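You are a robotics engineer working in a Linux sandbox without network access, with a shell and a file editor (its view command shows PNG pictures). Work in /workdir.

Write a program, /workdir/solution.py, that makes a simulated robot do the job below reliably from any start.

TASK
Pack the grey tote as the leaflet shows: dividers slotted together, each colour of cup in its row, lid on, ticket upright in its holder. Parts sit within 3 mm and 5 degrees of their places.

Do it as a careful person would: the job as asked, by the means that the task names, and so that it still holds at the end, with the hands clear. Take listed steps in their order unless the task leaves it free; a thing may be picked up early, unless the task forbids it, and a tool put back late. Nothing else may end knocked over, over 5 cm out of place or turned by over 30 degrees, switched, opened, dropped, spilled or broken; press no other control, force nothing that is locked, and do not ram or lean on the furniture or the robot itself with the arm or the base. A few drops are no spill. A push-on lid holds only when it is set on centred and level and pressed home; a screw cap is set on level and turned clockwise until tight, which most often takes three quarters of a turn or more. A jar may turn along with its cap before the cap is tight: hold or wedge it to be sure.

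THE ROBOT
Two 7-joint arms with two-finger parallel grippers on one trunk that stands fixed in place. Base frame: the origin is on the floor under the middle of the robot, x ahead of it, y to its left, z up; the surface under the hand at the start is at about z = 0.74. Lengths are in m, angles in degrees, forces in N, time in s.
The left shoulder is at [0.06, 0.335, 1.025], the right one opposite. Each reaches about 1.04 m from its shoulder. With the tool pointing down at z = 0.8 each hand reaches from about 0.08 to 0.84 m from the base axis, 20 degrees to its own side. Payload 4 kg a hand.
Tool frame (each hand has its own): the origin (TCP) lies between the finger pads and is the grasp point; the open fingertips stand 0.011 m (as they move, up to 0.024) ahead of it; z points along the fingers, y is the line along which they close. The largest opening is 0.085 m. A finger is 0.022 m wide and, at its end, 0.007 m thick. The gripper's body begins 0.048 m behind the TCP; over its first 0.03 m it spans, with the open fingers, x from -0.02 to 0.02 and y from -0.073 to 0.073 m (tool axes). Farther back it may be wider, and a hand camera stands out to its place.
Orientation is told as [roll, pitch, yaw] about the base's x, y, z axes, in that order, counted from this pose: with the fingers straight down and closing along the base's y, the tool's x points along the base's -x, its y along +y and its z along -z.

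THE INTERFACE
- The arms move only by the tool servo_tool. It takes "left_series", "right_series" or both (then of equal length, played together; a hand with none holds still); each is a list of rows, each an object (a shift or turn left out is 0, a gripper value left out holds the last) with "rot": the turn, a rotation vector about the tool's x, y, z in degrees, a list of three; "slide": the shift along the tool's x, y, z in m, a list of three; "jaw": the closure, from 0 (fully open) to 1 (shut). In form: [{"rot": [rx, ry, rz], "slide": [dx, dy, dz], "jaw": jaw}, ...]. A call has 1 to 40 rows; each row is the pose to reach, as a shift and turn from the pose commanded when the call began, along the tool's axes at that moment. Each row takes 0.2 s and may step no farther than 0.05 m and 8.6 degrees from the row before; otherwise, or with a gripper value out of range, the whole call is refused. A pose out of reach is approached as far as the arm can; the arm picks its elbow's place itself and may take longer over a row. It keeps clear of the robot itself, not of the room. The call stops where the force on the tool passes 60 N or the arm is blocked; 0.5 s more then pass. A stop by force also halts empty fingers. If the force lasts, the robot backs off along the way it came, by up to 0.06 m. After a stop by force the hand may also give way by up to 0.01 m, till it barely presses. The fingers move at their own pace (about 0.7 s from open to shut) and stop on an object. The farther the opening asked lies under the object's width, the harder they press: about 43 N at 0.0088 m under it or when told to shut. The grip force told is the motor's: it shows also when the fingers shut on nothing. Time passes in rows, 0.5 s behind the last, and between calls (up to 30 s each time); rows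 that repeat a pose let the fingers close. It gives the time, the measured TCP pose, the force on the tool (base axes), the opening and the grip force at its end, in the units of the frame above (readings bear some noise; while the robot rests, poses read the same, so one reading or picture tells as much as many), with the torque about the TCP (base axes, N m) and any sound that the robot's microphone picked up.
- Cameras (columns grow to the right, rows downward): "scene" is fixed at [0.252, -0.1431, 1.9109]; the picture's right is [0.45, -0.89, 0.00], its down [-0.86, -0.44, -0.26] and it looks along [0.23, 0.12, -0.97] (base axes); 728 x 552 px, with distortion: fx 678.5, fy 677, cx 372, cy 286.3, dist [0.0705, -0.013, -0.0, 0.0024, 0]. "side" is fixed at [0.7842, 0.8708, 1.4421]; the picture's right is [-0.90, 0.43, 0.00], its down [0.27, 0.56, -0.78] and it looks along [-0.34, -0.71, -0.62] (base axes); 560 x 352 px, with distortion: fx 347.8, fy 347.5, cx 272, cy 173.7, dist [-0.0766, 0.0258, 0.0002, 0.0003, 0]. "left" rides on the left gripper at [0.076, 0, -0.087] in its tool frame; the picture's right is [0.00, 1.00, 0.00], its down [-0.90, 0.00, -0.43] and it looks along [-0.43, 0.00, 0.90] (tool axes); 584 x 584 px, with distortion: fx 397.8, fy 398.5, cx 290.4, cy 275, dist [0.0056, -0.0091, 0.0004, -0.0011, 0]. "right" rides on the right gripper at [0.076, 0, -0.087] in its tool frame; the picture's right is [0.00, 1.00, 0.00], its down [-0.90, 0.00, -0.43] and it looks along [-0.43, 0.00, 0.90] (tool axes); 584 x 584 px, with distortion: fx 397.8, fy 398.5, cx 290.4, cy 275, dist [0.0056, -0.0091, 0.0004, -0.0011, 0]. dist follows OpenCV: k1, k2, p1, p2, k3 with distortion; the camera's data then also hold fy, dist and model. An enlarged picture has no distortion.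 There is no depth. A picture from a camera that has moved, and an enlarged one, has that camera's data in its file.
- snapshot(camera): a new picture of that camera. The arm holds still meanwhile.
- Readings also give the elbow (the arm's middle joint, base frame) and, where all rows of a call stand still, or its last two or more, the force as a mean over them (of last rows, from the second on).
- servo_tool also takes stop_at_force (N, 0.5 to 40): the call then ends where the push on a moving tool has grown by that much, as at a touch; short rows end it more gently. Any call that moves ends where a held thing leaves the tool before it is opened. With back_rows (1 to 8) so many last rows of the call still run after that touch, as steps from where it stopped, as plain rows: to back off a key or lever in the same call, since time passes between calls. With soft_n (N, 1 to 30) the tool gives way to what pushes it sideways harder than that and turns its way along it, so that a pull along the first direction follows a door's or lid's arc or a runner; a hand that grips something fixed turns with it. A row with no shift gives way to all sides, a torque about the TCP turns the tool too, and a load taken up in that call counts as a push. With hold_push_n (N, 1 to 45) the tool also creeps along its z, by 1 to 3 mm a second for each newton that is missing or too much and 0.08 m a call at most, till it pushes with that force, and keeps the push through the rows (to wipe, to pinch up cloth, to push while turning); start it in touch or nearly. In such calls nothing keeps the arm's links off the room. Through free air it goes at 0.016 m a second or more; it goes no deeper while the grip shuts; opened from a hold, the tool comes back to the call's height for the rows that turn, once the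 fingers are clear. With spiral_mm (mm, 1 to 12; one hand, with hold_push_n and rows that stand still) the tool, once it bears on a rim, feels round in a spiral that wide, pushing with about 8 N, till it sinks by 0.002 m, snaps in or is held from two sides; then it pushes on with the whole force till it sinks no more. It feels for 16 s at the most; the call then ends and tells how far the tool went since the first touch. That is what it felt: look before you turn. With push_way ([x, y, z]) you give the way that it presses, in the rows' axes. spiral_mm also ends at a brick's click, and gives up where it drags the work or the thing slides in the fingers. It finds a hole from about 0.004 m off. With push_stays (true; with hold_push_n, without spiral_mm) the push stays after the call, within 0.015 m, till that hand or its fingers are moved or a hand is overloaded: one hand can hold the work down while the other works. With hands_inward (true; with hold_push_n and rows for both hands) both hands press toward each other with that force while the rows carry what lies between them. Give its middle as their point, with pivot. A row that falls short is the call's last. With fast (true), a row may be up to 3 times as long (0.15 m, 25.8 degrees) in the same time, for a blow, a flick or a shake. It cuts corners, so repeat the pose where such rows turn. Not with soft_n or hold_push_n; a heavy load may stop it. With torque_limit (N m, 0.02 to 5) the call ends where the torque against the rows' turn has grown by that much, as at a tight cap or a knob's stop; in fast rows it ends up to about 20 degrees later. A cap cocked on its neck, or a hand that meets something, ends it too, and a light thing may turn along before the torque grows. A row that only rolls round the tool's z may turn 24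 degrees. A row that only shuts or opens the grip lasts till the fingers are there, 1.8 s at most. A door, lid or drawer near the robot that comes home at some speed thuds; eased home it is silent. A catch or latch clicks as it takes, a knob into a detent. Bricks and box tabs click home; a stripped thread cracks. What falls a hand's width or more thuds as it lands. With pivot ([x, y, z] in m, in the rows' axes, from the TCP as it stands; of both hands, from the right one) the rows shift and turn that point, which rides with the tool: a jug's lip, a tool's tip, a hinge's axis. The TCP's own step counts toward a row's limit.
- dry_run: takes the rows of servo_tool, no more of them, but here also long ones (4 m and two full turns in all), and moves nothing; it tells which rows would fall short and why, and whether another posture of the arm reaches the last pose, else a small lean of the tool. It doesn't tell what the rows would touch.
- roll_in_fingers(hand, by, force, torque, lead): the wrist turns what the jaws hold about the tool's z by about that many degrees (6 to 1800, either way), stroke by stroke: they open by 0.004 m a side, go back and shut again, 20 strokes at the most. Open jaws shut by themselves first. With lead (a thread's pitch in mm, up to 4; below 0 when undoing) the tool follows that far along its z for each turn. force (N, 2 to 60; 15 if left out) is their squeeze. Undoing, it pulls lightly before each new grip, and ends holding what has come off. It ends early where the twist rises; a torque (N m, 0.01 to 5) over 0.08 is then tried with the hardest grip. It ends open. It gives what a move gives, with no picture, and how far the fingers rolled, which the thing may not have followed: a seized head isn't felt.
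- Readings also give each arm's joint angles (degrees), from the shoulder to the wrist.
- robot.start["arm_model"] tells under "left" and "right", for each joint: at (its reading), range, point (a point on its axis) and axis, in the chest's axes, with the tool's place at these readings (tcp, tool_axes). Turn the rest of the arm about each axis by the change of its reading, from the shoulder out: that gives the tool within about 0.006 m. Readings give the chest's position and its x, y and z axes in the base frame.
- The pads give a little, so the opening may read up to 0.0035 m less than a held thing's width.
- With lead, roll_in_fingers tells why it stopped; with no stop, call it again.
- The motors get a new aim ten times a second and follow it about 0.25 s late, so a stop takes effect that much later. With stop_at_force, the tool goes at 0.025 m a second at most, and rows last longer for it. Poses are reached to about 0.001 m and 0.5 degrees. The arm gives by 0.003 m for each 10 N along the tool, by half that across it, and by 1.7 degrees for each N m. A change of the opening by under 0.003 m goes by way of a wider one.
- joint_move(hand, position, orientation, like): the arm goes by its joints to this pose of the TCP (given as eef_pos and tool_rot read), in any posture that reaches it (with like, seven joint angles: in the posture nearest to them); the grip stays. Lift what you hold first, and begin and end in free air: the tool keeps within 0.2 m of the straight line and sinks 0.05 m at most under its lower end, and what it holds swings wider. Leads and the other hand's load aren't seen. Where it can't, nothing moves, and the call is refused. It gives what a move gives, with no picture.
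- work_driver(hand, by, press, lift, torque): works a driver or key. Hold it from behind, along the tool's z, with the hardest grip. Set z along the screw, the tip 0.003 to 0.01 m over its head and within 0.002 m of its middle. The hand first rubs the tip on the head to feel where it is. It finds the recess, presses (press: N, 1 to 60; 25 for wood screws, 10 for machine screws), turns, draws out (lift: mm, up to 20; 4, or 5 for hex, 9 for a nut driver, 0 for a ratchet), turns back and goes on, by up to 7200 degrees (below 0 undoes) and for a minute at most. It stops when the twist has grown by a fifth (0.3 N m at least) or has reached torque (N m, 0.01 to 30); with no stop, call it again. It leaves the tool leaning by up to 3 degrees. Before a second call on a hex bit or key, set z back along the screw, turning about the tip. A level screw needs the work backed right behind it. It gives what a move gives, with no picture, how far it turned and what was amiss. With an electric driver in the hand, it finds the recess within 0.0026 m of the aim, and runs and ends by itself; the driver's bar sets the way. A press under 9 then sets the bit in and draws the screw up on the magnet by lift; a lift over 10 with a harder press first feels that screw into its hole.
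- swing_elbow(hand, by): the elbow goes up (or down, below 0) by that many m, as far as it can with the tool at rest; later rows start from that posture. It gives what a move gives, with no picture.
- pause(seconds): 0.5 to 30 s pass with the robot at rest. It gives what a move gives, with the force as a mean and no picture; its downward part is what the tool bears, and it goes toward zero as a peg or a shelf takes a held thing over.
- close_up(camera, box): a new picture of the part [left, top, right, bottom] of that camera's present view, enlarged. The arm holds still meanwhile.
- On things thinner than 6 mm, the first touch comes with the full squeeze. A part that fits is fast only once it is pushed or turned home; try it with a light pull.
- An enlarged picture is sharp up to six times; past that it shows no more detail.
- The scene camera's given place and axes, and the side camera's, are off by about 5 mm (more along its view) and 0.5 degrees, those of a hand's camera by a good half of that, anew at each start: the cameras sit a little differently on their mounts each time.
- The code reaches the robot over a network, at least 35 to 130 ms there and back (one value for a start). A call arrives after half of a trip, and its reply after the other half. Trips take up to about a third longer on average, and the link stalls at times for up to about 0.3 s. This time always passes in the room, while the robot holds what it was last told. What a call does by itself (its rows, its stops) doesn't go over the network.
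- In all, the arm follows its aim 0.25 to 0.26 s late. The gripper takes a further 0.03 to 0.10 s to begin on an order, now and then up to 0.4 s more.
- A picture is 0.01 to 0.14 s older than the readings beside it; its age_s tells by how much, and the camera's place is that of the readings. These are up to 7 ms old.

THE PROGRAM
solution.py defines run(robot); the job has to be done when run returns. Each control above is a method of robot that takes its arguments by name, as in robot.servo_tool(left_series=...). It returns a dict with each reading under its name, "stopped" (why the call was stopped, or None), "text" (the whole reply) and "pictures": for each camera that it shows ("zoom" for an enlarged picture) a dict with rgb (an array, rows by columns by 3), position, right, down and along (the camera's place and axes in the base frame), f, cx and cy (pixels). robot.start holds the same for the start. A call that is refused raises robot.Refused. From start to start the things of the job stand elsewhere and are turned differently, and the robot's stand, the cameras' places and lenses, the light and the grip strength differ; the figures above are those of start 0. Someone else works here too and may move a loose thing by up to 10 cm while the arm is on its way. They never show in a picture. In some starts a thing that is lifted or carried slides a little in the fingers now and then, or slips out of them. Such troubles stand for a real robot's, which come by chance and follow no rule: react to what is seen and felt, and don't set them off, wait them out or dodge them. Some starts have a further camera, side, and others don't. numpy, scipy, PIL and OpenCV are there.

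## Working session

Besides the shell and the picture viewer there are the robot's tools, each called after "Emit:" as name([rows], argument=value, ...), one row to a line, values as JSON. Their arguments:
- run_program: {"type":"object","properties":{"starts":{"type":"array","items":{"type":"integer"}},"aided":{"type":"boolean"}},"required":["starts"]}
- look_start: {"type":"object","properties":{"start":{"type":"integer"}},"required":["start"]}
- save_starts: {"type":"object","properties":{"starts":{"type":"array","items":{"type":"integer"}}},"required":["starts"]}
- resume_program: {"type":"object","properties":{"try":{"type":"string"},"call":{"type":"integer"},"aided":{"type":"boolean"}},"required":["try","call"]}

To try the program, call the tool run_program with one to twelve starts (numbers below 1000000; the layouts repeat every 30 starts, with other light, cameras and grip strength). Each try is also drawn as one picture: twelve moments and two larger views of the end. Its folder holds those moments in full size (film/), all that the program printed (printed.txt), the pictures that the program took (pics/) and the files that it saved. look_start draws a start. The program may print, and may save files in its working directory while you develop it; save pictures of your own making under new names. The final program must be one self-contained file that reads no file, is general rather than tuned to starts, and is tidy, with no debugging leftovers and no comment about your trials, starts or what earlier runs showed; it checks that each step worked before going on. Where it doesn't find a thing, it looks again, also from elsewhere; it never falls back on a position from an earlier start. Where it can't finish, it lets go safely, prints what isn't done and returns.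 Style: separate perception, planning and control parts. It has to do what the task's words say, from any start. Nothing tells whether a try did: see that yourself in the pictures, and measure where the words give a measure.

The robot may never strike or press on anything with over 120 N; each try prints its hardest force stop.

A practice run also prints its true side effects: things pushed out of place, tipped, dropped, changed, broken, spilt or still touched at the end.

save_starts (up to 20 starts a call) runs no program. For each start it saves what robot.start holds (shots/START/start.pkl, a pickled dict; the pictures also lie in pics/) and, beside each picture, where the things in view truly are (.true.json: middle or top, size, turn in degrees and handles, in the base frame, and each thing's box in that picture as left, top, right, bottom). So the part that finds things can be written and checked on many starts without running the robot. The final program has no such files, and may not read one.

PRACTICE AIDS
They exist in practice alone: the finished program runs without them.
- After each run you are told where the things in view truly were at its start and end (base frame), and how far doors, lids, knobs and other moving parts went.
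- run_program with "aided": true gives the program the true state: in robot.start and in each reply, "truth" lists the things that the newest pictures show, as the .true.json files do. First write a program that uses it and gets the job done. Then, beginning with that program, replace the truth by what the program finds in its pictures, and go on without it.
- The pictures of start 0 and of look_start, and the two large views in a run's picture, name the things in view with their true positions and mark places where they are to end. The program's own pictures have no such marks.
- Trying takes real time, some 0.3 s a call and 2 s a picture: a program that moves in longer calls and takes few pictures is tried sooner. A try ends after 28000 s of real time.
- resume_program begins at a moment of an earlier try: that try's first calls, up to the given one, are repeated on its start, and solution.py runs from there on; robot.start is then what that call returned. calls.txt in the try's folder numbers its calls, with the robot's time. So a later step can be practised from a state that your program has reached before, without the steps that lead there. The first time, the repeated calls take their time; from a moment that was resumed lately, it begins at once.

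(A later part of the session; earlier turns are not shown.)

```bash
cd /workdir && cat src/c_find.py
```

```text
# ------------------------------------------------------ seeking from above


class Ground:
    """A level grid on which pictures are laid flat to seek shapes in them."""

    def __init__(self, middle=(0.66, 0.0), span=(0.48, 0.80), cell=2 * MM):
        self.cell = cell
        self.shape = tuple(fft.next_fast_len(int(2 * half / cell)) for half in span)
        self.origin = np.array(middle[:2]) - np.array(self.shape) * cell / 2
        self.places = self.origin + np.moveaxis(np.indices(self.shape), 0, -1) * cell

    def field(self, views, height, feature):
        """A feature of the flattened pictures, as a mean over those that show the place."""
        points = np.dstack([self.places, np.full(self.shape, height)])
        total, count = 0, 0
        for view in views:
            pixels = view.project(points)
            shown = cv2.erode(view.shows(pixels).astype(np.float32), None)
            total, count = total + feature(view.sample(view.rgb, pixels)) * shown, count + shown
        return total / np.maximum(count, 1)

    def match(self, values, points, weights, yaws, turning=False):
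        """Best score and yaw, at each place, of a template of weighted points.

        With turning, values and weights are edge directions as doubled angles.
        """
        spectrum = fft.fft2(values.astype(np.complex64))
        best, best_yaw = np.full(self.shape, -np.inf), np.zeros(self.shape)
        for yaw in yaws:
            cells = np.round(Pose.flat(0, 0, 0, yaw)(points)[:, :2] / self.cell).astype(int) % self.shape
            kernel = np.zeros(self.shape, np.complex64)
            np.add.at(kernel, tuple(cells.T), weights * (np.exp(2j * yaw) if turning else 1))
            score = fft.ifft2(spectrum * fft.fft2(kernel).conj()).real
            best_yaw[score > best] = yaw
            best = np.maximum(best, score)
        return best, best_yaw

    def peaks(self, score, yaw, least, spacing, most):
        """The best separate places of a match, as level poses on the table."""
        score, found = score.copy(), []
        while len(found) < most and score.max() > least:
            cell = np.unravel_index(score.argmax(), self.shape)
            found.append(Pose.flat(*self.places[cell], TABLE, yaw[cell]))
            score[norm(self.places - self.places[cell]) < spacing] = -np.inf
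        return found

    def seek_outline(self, views, height, edges, yaws, least, spacing, most):
        """Level poses at which the pictures show these edges at this height."""
        directions = -(edges[:, 1, 0] + 1j * edges[:, 1, 1]) ** 2 / len(edges)
        matched = self.match(self.field(views, height, edge_directions), edges[:, 0], directions, yaws, True)
        return self.peaks(*matched, least, spacing, most)


def edge_directions(rgb):
    slope = (cv2.Sobel(rgb, -1, 0, 1, scale=1 / 8) + 1j * cv2.Sobel(rgb, -1, 1, 0, scale=1 / 8))
    doubled = (slope ** 2).mean(-1)
    doubled *= 1 / (np.abs(doubled) + 30)
    return cv2.GaussianBlur(doubled.real, (0, 0), 0.8) + 1j * cv2.GaussianBlur(doubled.imag, (0, 0), 0.8)


def paleness(rgb):
    return np.clip((rgb.min(-1) - 70) / 50, 0, 1)


def yellowness(rgb):
    return np.clip(((rgb[..., :2].min(-1) - rgb[..., 2]) / (rgb.sum(-1) + 30) - 0.16) / 0.08, 0, 1)


def pale_ridges(rgb):
    pale = np.ascontiguousarray(rgb.min(-1))
    return np.clip(cv2.morphologyEx(pale, cv2.MORPH_TOPHAT, np.ones((5, 5))) / (pale + 10) / 0.4, 0, 1)


def median_colour(views, points):
    colours = np.concatenate([view.colours(points) for view in views])
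    return np.median(colours, 0) if len(colours) >= 4 else np.full(3, np.nan)


def patch(size, height, middle=(0, 0), count=6):
    """A small level grid of points."""
    ticks = np.linspace(-0.5, 0.5, count)
    return np.array([(middle[0] + u * size[0], middle[1] + v * size[1], height) for u in ticks for v in ticks])


# ------------------------------------------------------------ tote and lid

BOX_OUTLINE = np.concatenate([edges for _, edges in rectangle(TOTE, 0)])
HALF_CIRCLE = np.arange(0, 180, 2.5) * DEG


def handle_contrast(views, lid):
    """Brightness of the place of a lid's handle against the lid around it."""
    handle = median_colour(views, lid(patch(HANDLE * 0.6, LID[2] + HANDLE[2])))
    around = median_colour(views, lid(np.concatenate([patch((0.12, 0.02), LID[2], (0, y)) for y in (-0.05, 0.05)])))
    return handle.mean() / around.mean()


def find_tote(views, ground, lid=None, yaws=HALF_CIRCLE):
    """The open tote's pose; which way round it stands is left open."""
    best, spread = (0.6, None), slack(10, 10, 3, 0.05, 0.05, 3)
    for guess in ground.seek_outline(views, TABLE + TOTE[2], BOX_OUTLINE, yaws, 0.12, 0.05, 6):
        if lid is None or norm((guess.p - lid.pose.p)[:2]) > 0.15:
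            fits = [fit_edges([view], tote_edges, guess, spread, 10) for view in views]
            support = sum(fit.support * fit.shown for fit in fits) / (sum(fit.shown for fit in fits) + 25)
            if support > best[0]:
                best = support, max(fits, key=lambda fit: fit.support * fit.shown).pose
    return best[1] and Pose.flat(*best[1].p[:2], TABLE, best[1].yaw)


def holder_darkness(views, tote):
    """How dark the place of the ticket holder is against what lies beside it; None if unseen."""
    ratios = []
    for view in views:
        if tote.local(view.camera.p)[1] < HOLDER_LOW[1] - 0.03:
            middle, beside = (
                median_colour([view], tote([(x, y * MM, HOLDER_HIGH[2]) for x in xs for y in (-92, -93, -94)])).mean()
                for xs in (np.linspace(-0.025, 0.025, 8), (-0.06, -0.05, -0.042, 0.042, 0.05, 0.06)))
            ratios.append(middle / beside)
    return np.nanmedian(ratios) if np.isfinite(ratios).any() else None


def find_lid(views):
    guesses = Ground(cell=3 * MM).seek_outline(views, TABLE + BOARD + LID[2], BOX_OUTLINE, HALF_CIRCLE, 0.15, 0.05, 6)
    fits = [fit_edges(views, lid_edges, guess.shifted(Z * BOARD), slack(10, 10, 4, 2, 2, 3), 10) for guess in guesses]
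    fits = [fit for fit in fits if fit.good(0.4, 60) and handle_contrast(views, fit.pose) < 0.6]
    return Part("lid", max(fits, key=lambda fit: fit.support).pose) if fits else None


def find_leaflet(views):
    """The middle of the leaflet's foot, x pointing the way that it leans."""
    half = LEAFLET[1] / 2
    paper = patch((0.02, 2 * half - 0.01), 0, (0.018, 0), 12)
    front = patch((0.02, 2 * half), 0, (-0.018, 0), 12)
    ends = np.concatenate([patch((0.02, 0.02), 0, (0.005, side * (half + 0.025))) for side in (-1, 1)])
    weights = np.repeat([1 / len(paper), -0.8 / len(front), -0.2 / len(ends)], [len(paper), len(front), len(ends)])
    ground = Ground(cell=4 * MM)
    matched = ground.match(ground.field(views, TABLE + 5 * MM, paleness), np.concatenate([paper, front, ends]),
                           weights, np.arange(-40, 41, 2) * DEG)
    return next(iter(ground.peaks(*matched, 0.4, 1, 1)), None)


# ---------------------------------------------------- dividers and ticket


def find_standing_dividers(views, ground):
    """The dividers that stand on the board: light lines of the right length at their height."""
    ridges = ground.field(views, TABLE + BOARD + LONG[2], pale_ridges).astype(np.float32)
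    count, labels = cv2.connectedComponents((ridges > 0.55).astype(np.uint8))
    along, tries = np.arange(-0.24, 0.24, MM), []
    for label in np.flatnonzero(np.bincount(labels.ravel(), minlength=count) > 20)[1:]:
        way, middle = cv2.fitLine(ground.places[labels == label], cv2.DIST_HUBER, 0, MM, 0.001).reshape(2, 2)
        for yaw in heading(way) + np.arange(-2, 2.1, 0.5) * DEG:
            places = middle + along[:, None] * level(yaw)[:2]
            profile = View.sample(ridges, ((places - ground.origin) / ground.cell)[:, ::-1]) - 0.4
            for kind, size in DIVIDERS.items():
                sums = np.convolve(profile, np.ones(round(size[0] / MM)), "same")
                tries.append((sums.max(), kind, Pose.flat(*places[sums.argmax()], TABLE + BOARD, yaw)))
    tried, found = [], []
    for score, kind, guess in sorted(tries, key=lambda item: -item[0]):
        if score > 35 and all((np.abs(other.local(guess.p))[:2] > (0.2, 0.015)).any() for other in tried):
            tried.append(guess)
            fit = fit_edges(views, strip_edges(DIVIDERS[kind]), guess, slack(4, 3, 1, 0.1, 0.3, 2), 4)
            if fit.good(0.45, 60) and seen_share(views, fit.pose(patch((0.15, 0.04), 0))[None], woodiness)[0] > 0.3:
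                found.append(Part(kind, fit.pose))
    return found


def find_standing_ticket(views, ground):
    middle = TABLE + BOARD + TICKET[2] / 2
    yellow = cv2.GaussianBlur(ground.field(views, middle, yellowness), (0, 0), 3)
    face = np.array([(x, 0, z) for x in np.linspace(-26, 26, 6) for z in np.linspace(16, 66, 6)]) * MM
    around = np.array([(x, 0, z) for x, z in [(s * 36, z) for s in (-1, 1) for z in (20, 35, 50, 65)]
                       + [(x, 77) for x in (-25, -10, 10, 25)]]) * MM
    shifts, fits = level_shifts(0.024, 0.002), []
    for spot in ground.peaks(yellow, 0 * yellow, 0.08, 0.06, 3):
        best = 0.15, None
        for yaw in HALF_CIRCLE[::2]:
            pose = Pose.flat(*spot.p[:2], TABLE + BOARD, yaw)
            score = (seen_share(views, pose(face) + shifts[:, None], yellowness)
                     - seen_share(views, pose(around) + shifts[:, None], yellowness))
            if score.max() > best[0]:
                best = score.max(), pose.shifted(shifts[score.argmax()])
        if best[1]:
            fits.append((best[0], fit_edges(views, plate_edges(TICKET), best[1], slack(3, 3, 2, 2, 0.5, 4), 5)))
    return Part("ticket", max(fits, key=lambda item: item[0] * item[1].support)[1].pose) if fits else None


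def seen_share(views, points, feature):
    """Mean of a colour feature over each row of points, where they are shown."""
    total, count = 0, 1e-6
    for view in views:
        pixels = view.project(points)
        shown = view.shows(pixels)
        total, count = total + (feature(view.sample(view.rgb, pixels)) * shown).sum(1), count + shown.sum(1)
    return total / count


# -------------------------------------------------------------------- cups

SURE = 0.55
CUP_MIDDLE = Z * CUP_HEIGHT / 2
ON_ITS_SIDE = Pose((0, 0, 21.5 * MM), turn(Y * 87 * DEG)) @ Pose(-CUP_MIDDLE)
UPSIDE_DOWN = Pose(Z * CUP_HEIGHT, turn(Y * np.pi))
CUP_SIDE = np.concatenate([
    line((a[0] - CUP_HEIGHT / 2, side * a[1], 0), (b[0] - CUP_HEIGHT / 2, side * b[1], 0), trim=MM)
    for a, b in (((0, 0), CUP_PROFILE[0]), CUP_PROFILE[[1, 2]], CUP_PROFILE[[2, 3]], CUP_PROFILE[[3, 5]],
                 (CUP_PROFILE[5], (CUP_HEIGHT, 0))) for side in (-1, 1)])


def colour_name(rgb):
    red, green, blue = rgb / rgb.sum()
    if blue - max(red, green) > 0.1:
        return "blue"
    if green - (red + blue) / 2 > 0.038 and green > red:
        return "green"
    return "white" if max(red, green, blue) - min(red, green, blue) < 0.085 else None


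def paired_colours(views, pixel_pairs):
    """Colours at two sets of pixels in each view, where it shows both of a pair."""
    pairs = []
    for view in views:
        pixels = np.stack(pixel_pairs(view), 1)
        pairs.append(view.sample(view.rgb, pixels)[view.shows(pixels).all(1)])
    return np.moveaxis(np.concatenate(pairs), 1, 0)


def rim_evidence(views, pose):
    """Colour of a standing cup, and the share of its rim that is lighter than the hollow."""
    rings = [pose(circle(radius * MM, CUP_HEIGHT, 48)) for radius in (21.7, 17.5)]
    rim, hollow = paired_colours(views, lambda view: [view.project(points) for points in rings])
    if len(rim) < 20:
        return None, 0.0
    return colour_name(np.median(rim + hollow, 0)), np.mean(rim.max(1) > 1.1 * hollow.max(1))


def body_evidence(views, pose):
    """Colour of a cup seen from outside, and how well its body stands out as one patch."""
    def inside_and_outside(view):
        border, middle = view.project(pose(outline(view, pose, CUP_POINTS)[:, 0])), view.project(pose(CUP_MIDDLE))
        return [middle + (border - middle) * share for share in (0.72, 1.2)]

    inside, outside = (np.log(colours + 12) for colours in paired_colours(views, inside_and_outside))
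    if len(inside) < 25:
        return None, 0.0
    body = np.median(inside, 0)
    name = colour_name(np.exp(body) - 12)
    if name == "blue":
        inside, outside = (colours[:, 2] - colours[:, 0] for colours in (inside, outside))
        return name, np.mean(inside > outside + 0.3)
    return name, np.mean(inside[:, 1:].mean(1) > outside[:, 1:].mean(1) + 0.15)


def cup_slack(pose):
    return slack(3, 5, 5, 8, 2, 0.01) if 1 < pose.tilt < 2 else slack(5, 5, 4, 0.3, 0.3, 0.01)


def scanned(views, model, poses, span):
    """Each pose at its best small level shift, the best borne out first."""
    nearest = min(norm(view.camera.p - poses[0].p) for view in views)
    shifts, tries = level_shifts(span, np.clip(nearest / 200, MM, 2 * MM)), []
    for pose in poses:
        scores = scan(views, model, pose, shifts)
        tries.append((scores.max(), pose.shifted(shifts[scores.argmax()])))
    return [pose for _, pose in sorted(tries, key=lambda item: -item[0])]


def standing_cup(views, guess, span=0.008):
    guesses = scanned(views, cup_rim_edges, [guess.shifted(Z * z) for z in (-BOARD / 2, BOARD / 2)], span)
    fit = fit_edges(views, cup_rim_edges, guesses[0], cup_slack(guess), 4)
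    colour, evidence = rim_evidence(views, fit.pose)
    return colour, fit.pose, evidence * fit.support ** 0.5


def fallen_cup(views, guesses, span=0.008):
    fits = [fit_edges(views, cup_edges, guess, cup_slack(guess), 4)
            for guess in scanned(views, cup_edges, guesses, span)[:3]]
    fit = max(fits, key=lambda fit: fit.support)
    colour, evidence = body_evidence(views, fit.pose)
    return colour, fit.pose, evidence * fit.support ** 0.5


def find_cups(views, ground, hidden=()):
    """The cups on the table, but for those whose image falls on one of the hidden solids."""
    sights = [view.without(*hidden) for view in views]
    rim = ring((CUP_RADIUS + CUP_BORE) / 2, 0)
    spots = ground.seek_outline(views, TABLE + BOARD / 2 + CUP_HEIGHT, rim, [0], 0.22, 0.03, 40)
    spots += ground.seek_outline(views, TABLE + CUP_RADIUS, CUP_SIDE, np.arange(0, 360, 15) * DEG, 0.28, 0.03, 40)
    fallen = [UPSIDE_DOWN] + [Pose.flat(0, 0, 0, yaw * DEG) @ ON_ITS_SIDE for yaw in range(0, 360, 15)]
    found = []
    for spot in spots:
        foot = Pose(spot.p + Z * BOARD / 2)
        probe = foot(circle(0.008, 0.7 * CUP_HEIGHT, 4))
        showing = [view for view, sight in zip(views, sights) if sight.shows(view.project(probe)).all()]
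        if showing and all(norm(foot(CUP_MIDDLE) - pose(CUP_MIDDLE)) > 0.03 for _, pose, score in found if score > 0.7):
            found.append(standing_cup(showing, foot))
            if found[-1][2] < 0.6:
                found.append(fallen_cup(showing, [foot @ rest for rest in fallen]))
    cups = []
    for colour, pose, score in sorted(found, key=lambda item: -item[2]):
        if colour and score > SURE and all(norm(pose(CUP_MIDDLE) - cup.middle) > 0.038 for cup in cups):
            cups.append(Part("cup", pose, colour))
    return cups


# ------------------------------------------------------------- the table top


def woodiness(rgb):
    return np.clip(((rgb[..., 0] - rgb[..., 2]) / (rgb.sum(-1) + 30) - 0.03) / 0.04, 0, 1)


def blueness(rgb):
    return np.clip(((rgb[..., 2] - rgb[..., :2].max(-1)) / (rgb.sum(-1) + 30) - 0.08) / 0.04, 0, 1)


def disc(radius, cell):
    return cv2.getStructuringElement(cv2.MORPH_ELLIPSE, (2 * round(radius / cell) + 1,) * 2)


def find_cloth(views):
    """Places that are covered by blue cloth."""
    ground = Ground()
    blue = (ground.field(views, TABLE + 0.02, blueness) > 0.4).astype(np.uint8)
    wide = cv2.morphologyEx(blue, cv2.MORPH_OPEN, disc(0.04, ground.cell))
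    return ground.places[cv2.dilate(wide, disc(0.015, ground.cell)) > 0]


def find_flats(views, things):
    """Spots, among these points of things on the table, that lie wholly on a board or wholly off it."""
    ground = Ground(cell=5 * MM)
    wood, seen = (ground.field(views, TABLE + BOARD / 2, feature) for feature in (woodiness, lambda rgb: 1))
    among = np.zeros(ground.shape, np.uint8)
    cells = np.round((things[:, :2] - ground.origin) / ground.cell).astype(np.int32)
    cv2.fillConvexPoly(among, cv2.convexHull(cells[:, ::-1].copy()), 1)
    flats = []
    for height, even in ((TABLE + BOARD, wood > 0.7), (TABLE, wood < 0.2)):
        inside = cv2.erode(among * even * (seen > 0), disc(0.035, ground.cell)) > 0
        flats += [np.append(place, height) for place in ground.places[::6, ::6][inside[::6, ::6]]]
    return flats


# ------------------------------------------------------- measuring close by

MODELS = {"long divider": strip_edges(LONG), "short divider": strip_edges(SHORT),
          "lid": lid_edges, "ticket": plate_edges(TICKET)}
SLACKS = {"long divider": slack(4, 3, 0.7, 0.1, 0.2, 2), "short divider": slack(4, 3, 0.7, 0.1, 0.2, 2),
          "lid": slack(5, 5, 3, 1.5, 1.5, 2), "ticket": slack(4, 3, 1, 1, 0.3, 4)}
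RIGID = slack(*[0.01] * 6)


def remeasure(part, views):
    """The part's pose from close views, the last of which must bear it out; None if it is not there."""
    if part.kind == "cup":
        if part.upright:
            colour, pose, score = standing_cup(views, part.pose, 0.012)
        else:
            turned = [Pose(part.middle, turn(Z * angle * DEG)) @ Pose(-part.middle) @ part.pose for angle in (0, -12, 12)]
            colour, pose, score = fallen_cup(views, turned, 0.012)
        model = cup_rim_edges if part.upright else cup_edges
        if score < SURE or colour != part.colour:
            return None
    else:
        model = MODELS[part.kind]
        fit = fit_edges(views, model, scanned(views[:1], model, [part.pose], 0.006)[0], SLACKS[part.kind], 5)
        if not fit.good(0.45):
            return None
        pose = fit.pose
    last = fit_edges(views[-1:], model, pose, slack(0.7, 0.7, 0.5, 0.2, 0.2, 0.3), 3)
    return pose if last.shown < 15 or last.support > 0.35 else None


def track_tote(views, tote, covered):
    """The tote's pose if it stands about where it stood, else None; covered tells that its lid is on."""
    model, frame = (lid_edges, LID_PLACE) if covered else (tote_edges, Pose())
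    fit = fit_edges(views, model, tote @ frame, slack(1.5, 1.5, 0.3, 0.03, 0.03, 0.7), 9)
    return Pose.flat(*fit.pose.p[:2], TABLE, fit.pose.yaw) if fit.good(0.55, 12) else None


def held_cup(view, expected):
    """The pose of a cup that hangs on the fingers; None if there is none."""
    fit = fit_edges([view], cup_edges, expected, slack(2, 1, 3, 1.5, 1.5, 0.01), 12)
    return fit.pose if fit.good(0.3) else None
```

```bash
cd /workdir && cat src/e_plan.py
```

```text
# ================================================================= planning
# -------------------------------------------------------------------- reach

SHOULDERS = {"left": np.array([0.06, 0.335, 1.025]), "right": np.array([0.06, -0.335, 1.025])}
UPPER_ARM, FOREARM, WRIST = 0.421, 0.3143, 0.3095
CRUISE = TABLE + 0.09


def wrist(tool):
    return tool.p - WRIST * tool.R[:, 2]


def strain(side, tool, give=0.0):
    """How awkward a tool pose is for an arm with its elbow up: 0 is easy, inf is out of reach."""
    arm = wrist(tool) - SHOULDERS[side]
    length = norm(arm)
    if not 0.258 - 0.01 * give < length < 0.724 + 0.008 * give:
        return np.inf
    way = arm / length
    along = (UPPER_ARM ** 2 - FOREARM ** 2 + length ** 2) / (2 * length)
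    forearm = unit(arm - way * along - unit(Z - way[2] * way) * np.sqrt(UPPER_ARM ** 2 - along ** 2))
    x, y, z = forearm @ tool.R
    bend, roll = np.arccos(np.clip(z, -1, 1)) / DEG, abs(np.arctan2(y, x)) / DEG
    square = unit(tool.R @ (y, -x, 0)) @ unit(np.array([-way[1], way[0], 0]))
    if not 18 - 10 * give < bend < 110 + 5 * give or roll > 145 + 25 * give or square < 0.35 - 0.3 * give:
        return np.inf
    return (max(0, length - 0.70) * 30 + max(0, 0.30 - length) * 15 + max(0, roll - 90) / 70
            + max(0, bend - 100) / 20 + max(0, 35 - bend) / 30 + max(0, 0.8 - square))


def bearing(side, tool):
    """Heading from the shoulder to the wrist."""
    return heading(wrist(tool) - SHOULDERS[side])


def pointing(twist, lean=(0, 0, 0)):
    """Tool axes: pointing down, twisted about the vertical, then leant."""
    return turn(lean) @ turn(Z * twist) @ DOWN


def lean_and_twist(side, tool):
    """Inverse of pointing; the twist is unwrapped to the range that the wrist can roll through."""
    lean = swing(Z, -tool.R[:, 2])
    twist, ahead = heading((turn(-lean) @ tool.R @ DOWN)[:, 0]), bearing(side, tool)
    return lean, ahead + (twist - ahead) % (2 * np.pi)


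def between(side, start, goal, stride, swivel, start_twist=None):
    """Tool poses from start to goal, no farther apart than stride and swivel."""
    (lean0, twist0), (lean1, twist1) = lean_and_twist(side, start), lean_and_twist(side, goal)
    if start_twist is not None:
        twist0 = start_twist + wrap(twist0 - start_twist)
    turning = norm(lean1 - lean0) + abs(twist1 - twist0)
    count = max(1, int(np.ceil(max(norm(goal.p - start.p) / stride, turning / swivel))))
    return [Pose(start.p + (goal.p - start.p) * s, pointing(twist0 + (twist1 - twist0) * s, lean0 + (lean1 - lean0) * s))
            for s in np.arange(1, count + 1) / count]


PARKS = {"left": Pose((0.28, 0.58, 1.0), pointing(225 * DEG)), "right": Pose((0.36, -0.38, 0.98), pointing(170 * DEG))}

# ---------------------------------------------------------------- clearance


def cloud(points, spacing):
    """Points along all lines between the corners of a convex thing."""
    lines = [np.linspace(a, b, int(norm(b - a) / spacing) + 2) for a, b in itertools.combinations(points, 2)]
    lines = np.concatenate(lines)
    return lines[np.unique(np.round(lines / spacing), axis=0, return_index=True)[1]]


@functools.lru_cache(maxsize=None)
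def hand_clouds(opening):
    """Points of the fingers and of the rest of the hand."""
    parts = hand_parts(opening)
    return [np.concatenate([np.concatenate([part, cloud(part, spacing)]) for part in group])
            for group, spacing in ((parts[:4], 4 * MM), (parts[4:], 10 * MM))]


def bulk(opening, load=None):
    """Points of the hand and of the part that it holds, whose pose is in the tool frame."""
    held = [] if load is None else [points if len(points) > 8 else cloud(points, 0.015) for points in load.solids]
    return np.concatenate(hand_clouds(round(opening, 2)) + held)


class Terrain:
    """The height of what stands on the table, with margins of several widths.

    Room to the right of the last cup is not counted on, so the wrist stays left of border.
    """

    CELL, LOW, SHAPE = 2 * MM, np.array([0.1, -0.9]), (560, 900)
    MARGINS = (1, 2, 4, 8, 14)

    def __init__(self, solids, leaflet, cloth, border):
        height = np.zeros(self.SHAPE, np.float32)
        for points in sorted(solids, key=lambda points: points[:, 2].max()):
            outline = cv2.convexHull(self.cells(points)[:, ::-1].astype(np.int32))
            cv2.fillConvexPoly(height, outline, float(points[:, 2].max()))
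        if len(cloth):
            cells = tuple(self.cells(cloth).T)
            height[cells] = np.maximum(height[cells], TABLE + 0.045)
        if leaflet is not None:
            places = self.LOW + np.moveaxis(np.indices(self.SHAPE), 0, -1) * self.CELL
            local = (places - leaflet.p[:2]) @ leaflet.R[:2, :2]
            under = (local[..., 0] > -0.005) & (local[..., 0] < 0.2) & (np.abs(local[..., 1]) < LEAFLET[1] / 2 + 0.01)
            slope = TABLE + np.minimum((local[..., 0] + 0.012) / LEAFLET[0], 1.05) * LEAFLET[2]
            height = np.maximum(height, (slope * under).astype(np.float32))
        self.widened = [cv2.dilate(height, disc(margin, 1)) for margin in self.MARGINS]
        self.border = border

    def cells(self, points):
        return np.clip(np.round((points[:, :2] - self.LOW) / self.CELL).astype(int), 0, np.array(self.SHAPE) - 1)

    def room(self, points, floor=CRUISE - 0.01):
        """The widest margin that these points keep from all things; 0 if they touch one or the floor."""
        if points[:, 2].min() < floor:
            return 0.0
        cells, room = tuple(self.cells(points).T), 0.0
        for margin, height in zip(self.MARGINS, self.widened):
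            if (points[:, 2] - height[cells]).min() < margin * self.CELL * 0.6:
                break
            room = margin * self.CELL
        return room

    def strain(self, side, tool, give=0.0):
        return strain(side, tool, give) if wrist(tool)[1] > self.border - 0.02 * give else np.inf

    def crowding(self, tool, opening):
        """A cost for a hand that has little room down among the things; inf for none."""
        fingers, body = hand_clouds(opening)
        rooms = self.room(tool(fingers), TABLE + 4 * MM), self.room(tool(body), TABLE + BOARD + 0.01)
        return 2 * MM / rooms[0] + 4 * MM / rooms[1] if min(rooms) else np.inf

    def hover(self, tool, points):
        """The lowest pose straight over this one that is clear of all things."""
        tool = tool.shifted(Z * max(0, CRUISE - tool(points)[:, 2].min()))
        raised = (tool.shifted(Z * height) for height in np.arange(0, 0.08, 0.005))
        return next((pose for pose in raised if self.room(pose(points)) > 0.02), tool)


def route(side, start, goal, terrain, points):
    """Waypoints that take the hand, given as points, to the goal in the clear; None if there are none."""
    least = max(2 * MM, min(16 * MM, terrain.room(start(points)), terrain.room(goal(points))))

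    def passable(way):
        steps = (step for a, b in zip([start] + way, way) for step in between(side, a, b, 0.02, 8 * DEG))
        return all(terrain.strain(side, step, 1) < np.inf and terrain.room(step(points)) >= least for step in steps)

    def raised(pose, height, back=0.0):
        return pose.shifted(Z * max(0, height - pose.p[2]) - level(bearing(side, pose)) * back)

    ways = [[goal]]
    for back in (0, 0.04, 0.12):
        ways += [[raised(start, height, back), raised(goal, height, back), goal] for height in (0.89, 0.94, 1.0)]
    twist = (lean_and_twist(side, start)[1] + lean_and_twist(side, goal)[1]) / 2
    for ahead in ((bearing(side, start) + bearing(side, goal)) / 2, 0):
        middle = SHOULDERS[side] + level(ahead) * 0.48
        ways += [[raised(start, 0.9, back), Pose((*middle[:2], height), pointing(twist)), raised(goal, 0.9, back), goal]
                 for back in (0, 0.03) for height in (0.93, 1.05)]
    return next(filter(passable, ways), None)


# --------------------------------------------------------------- viewpoints

SIGHT = CAMERA.R @ unit(np.array([0, -0.22, 1]))


def viewpoints(side, now, target, distance, terrain, points, slant=(0, 0, 0), twists=None):
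    """Tool poses, the best first, from which the camera has the target in the free part of its picture.

    slant is the wished level offset of the camera per unit of height over the
    target; twists are the wished twists (the present one if left out).
    """
    wished, back = unit(Z + slant), unit((SHOULDERS[side] - target) * (1, 1, 0))
    present = lean_and_twist(side, now)[1]
    across = np.cross(Z, back)
    ways = [unit(wished + back * b + across * a) for b in (0, 0.2, 0.45, 0.8, 1.3, -0.25) for a in (0, -0.3, 0.3, 0.7)]
    options = []
    for way, roll in itertools.product(ways, np.arange(45, 316, 22.5) * DEG):
        angle = heading(-back) + roll
        axes = pointing(angle, swing(pointing(angle) @ SIGHT, -way))
        tool = Pose(target + way * distance - axes @ CAMERA.p, axes)
        turning = 0.2 * abs(angle - present) if twists is None else min(abs(wrap(angle - np.array(twists))))
        options.append((4 * angle_between(way, wished) + turning + terrain.strain(side, tool), tool))
    options.sort(key=lambda option: option[0])
    return (tool for cost, tool in options if cost < np.inf and terrain.room(tool(points)) >= 16 * MM)


# ---------------------------------------------------------------- the scene

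TOTE_WALLS = [corners(np.where(out > 0, TOTE / 2 - TOTE_WALL, -TOTE / 2) * (1, 1, 0),
                      np.where(out < 0, TOTE_WALL - TOTE / 2, TOTE * (0.5, 0.5, 1))) for out in (X, -X, Y, -Y)]
LEAFLET_WEDGE = np.array([(x, y, z) for x, z in ((0, 0), (1, 1), (1.2, 0)) for y in (-0.5, 0.5)]) * LEAFLET


@dataclass
class Scene:
    """What is known of the table."""
    tote: Pose = None
    leaflet: Pose = None
    loose: list = field(default_factory=list)
    packed: list = field(default_factory=list)
    cloth: np.ndarray = ()
    flats: list = ()
    border: float = -0.4

    @property
    def covered(self):
        return any(part.kind == "lid" for part in self.packed)

    def parts(self, name):
        return [part for part in self.loose if name in (part.name, part.kind)]

    def move_tote(self, pose):
        for part in self.packed:
            part.pose = pose @ self.tote.inverse() @ part.pose
        self.tote = pose

    def terrain(self, without=None):
        solids = [points for part in self.loose + self.packed if part is not without for points in part.solids]
        if self.tote is not None:
            solids += [self.tote(points) for points in TOTE_WALLS + [corners(HOLDER_LOW, HOLDER_HIGH)]]
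        if self.leaflet is None:
            solids.append(corners((0.7, -0.5, TABLE), (1.2, 0.5, TABLE + LEAFLET[2])))
        return Terrain(solids, self.leaflet, self.cloth, self.border)

    def large_things(self):
        """Solids whose images are not to be searched for cups."""
        things = [part.solids[0] for part in self.parts("lid")]
        things += [] if self.tote is None else [self.tote(corners(*block(TOTE)))]
        return things + ([] if self.leaflet is None else [self.leaflet(LEAFLET_WEDGE)])


# -------------------------------------------------------------------- grips


@dataclass(eq=False)
class Grip:
    """A way to hold a part: the tool's pose in the part's frame and the fingers' openings."""
    tool: Pose
    free: float
    hold: float
    reads: tuple
    cost: float
    sunk: float = 0.0


def tool_at(spot, behind, pitch, opening):
    """The tool pose, pitched about the closing line, that has the spot so far behind its fingertips."""
    axes = turn(Y * pitch) @ DOWN
    return Pose(spot - axes[:, 2] * (fingertip(opening) - behind), axes)


def signed(*angles):
    return sorted({sign * angle * DEG for angle in angles for sign in (-1, 1)}, key=abs)


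def edge_grips(top, width, depth, offsets, free, reads):
    """Grips from above on something upright, whose fingertips reach depth under its top."""
    return [Grip(tool_at(np.array([offset, 0, top - depth + 0.011 * abs(np.sin(pitch))]), 0, pitch, width),
                 free, max(0, width - 0.009), reads, 1.5 * abs(pitch) + 25 * abs(offset + 0.008 * np.sin(pitch)))
            for pitch in signed(0, 10, 20, 30, 38) for offset in np.array(offsets) * MM - 0.008 * np.sin(pitch)]


GRIPS = {
    "long divider": edge_grips(LONG[2], LONG[1], 0.024, (0, -25, 25), 0.012, (0.0015, 0.0045)),
    "short divider": edge_grips(SHORT[2], SHORT[1], 0.024, (0,), 0.012, (0.0015, 0.0045)),
    "lid": edge_grips(LID[2] + HANDLE[2], HANDLE[1], 0.0145, (0, -15, 15), 0.034, (0.011, 0.016)),
    "ticket": edge_grips(TICKET[2], TICKET[1], 0.016, (0,), 0.014, (0.0005, 0.003))}

# The cells leave no room for fingers beside a cup, so it goes in on fingers spread within it.
INNER_GRIPS = [Grip(tool_at(Z * 0.0365, 0.0165, pitch, 0), 0.0, 0.0167, (0.007, 0.0158), 3 * abs(pitch), 0.026)
               for pitch in signed(0, 8, 16)]
OUTER_GRIPS = [Grip(tool_at(Z * 0.03, 0.007, pitch, 0.044), 0.06, 0.038, (0.04, 0.048), 0.5)
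               for pitch in signed(0, 20, 33, 45, 57, 70, 87, 110, 135, 155)]


def stances(kind, pose):
    """The poses that a part of this kind cannot be told from."""
    count = 16 if kind == "cup" and abs(pose.R[2, 2]) > 0.9 else 2
    return [pose @ Pose.flat(0, 0, 0, 2 * np.pi * k / count) for k in range(count)]


# ---------------------------------------------------------------- transfers


@dataclass
class Transfer:
    """Which arm takes which part with which grip, and the stances in which it is taken and put."""
    cost: float
    side: str
    part: Part
    grip: Grip
    taken: Pose
    put: Pose


def easiest(side, poses, grip, terrain):
    """Cost and choice of the pose in which a part is easiest to get at with this grip."""
    options = []
    for pose in poses:
        tool = pose @ grip.tool
        cost = terrain.strain(side, tool.shifted(Z * 0.08))
        if cost < np.inf:
            options.append((max(cost, terrain.strain(side, tool)), pose))
    best = np.inf, None
    for cost, pose in sorted(options, key=lambda option: option[0]):
        if cost >= best[0] - 0.1:
            break
        best = min(best, (cost + terrain.crowding(pose @ grip.tool, grip.free), pose), key=lambda option: option[0])
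    return best


def plan_transfer(scene, parts, grips, places):
    """The cheapest transfer of one of the parts to one of the places; None if there is none."""
    around_places = scene.terrain(without=parts[0] if len(parts) == 1 else None)
    putting = functools.cache(lambda side, grip: easiest(side, places, grip, around_places))
    best = None
    for part in parts:
        terrain = scene.terrain(without=part)
        for side, grip in itertools.product(SHOULDERS, grips):
            cost, taken = easiest(side, stances(part.kind, part.pose), grip, terrain)
            limit = np.inf if best is None else best.cost
            if cost + grip.cost < limit and cost + grip.cost + putting(side, grip)[0] < limit:
                best = Transfer(cost + grip.cost + putting(side, grip)[0], side, part, grip, taken, putting(side, grip)[1])
    return best


def staging_spots(scene, place):
    """Free flat spots from which a standing cup can be taken to this place, the handiest first."""
    terrain = scene.terrain()
    ways = [(side, grip) for side, grip in itertools.product(SHOULDERS, INNER_GRIPS)
            if easiest(side, stances("cup", place), grip, terrain)[0] < np.inf]
    spots = []
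    for spot in scene.flats:
        if terrain.room(spot + circle(0.03, 0.02, 12), TABLE) >= 16 * MM:
            poses = stances("cup", Pose(spot))[::4]
            cost = min((grip.cost + terrain.strain(side, (pose @ grip.tool).shifted(Z * 0.08))
                        for side, grip in ways for pose in poses), default=np.inf)
            spots.append((cost + abs(spot[1] + 0.2), spot))
    chosen = []
    for cost, spot in sorted(spots, key=lambda item: item[0]):
        if cost < np.inf and len(chosen) < 10 and all(norm(spot - other) > 0.055 for other in chosen):
            chosen.append(spot)
    return chosen


def plan_staging(scene, cups, place):
    """A transfer that makes one of the cups easier to take to its place; None if there is none."""
    spots = staging_spots(scene, place)
    standing = [pose for spot in spots for pose in stances("cup", Pose(spot))[::2]]
    lying = [pose for spot in spots for yaw in (150, 180, 210)
             for pose in stances("cup", Pose.flat(*spot, yaw * DEG) @ ON_ITS_SIDE)]
    upright = [cup for cup in cups if cup.upright]
    return ((upright and plan_transfer(scene, upright, INNER_GRIPS, standing))
            or plan_transfer(scene, cups, OUTER_GRIPS, standing) or plan_transfer(scene, cups, OUTER_GRIPS, lying))
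```

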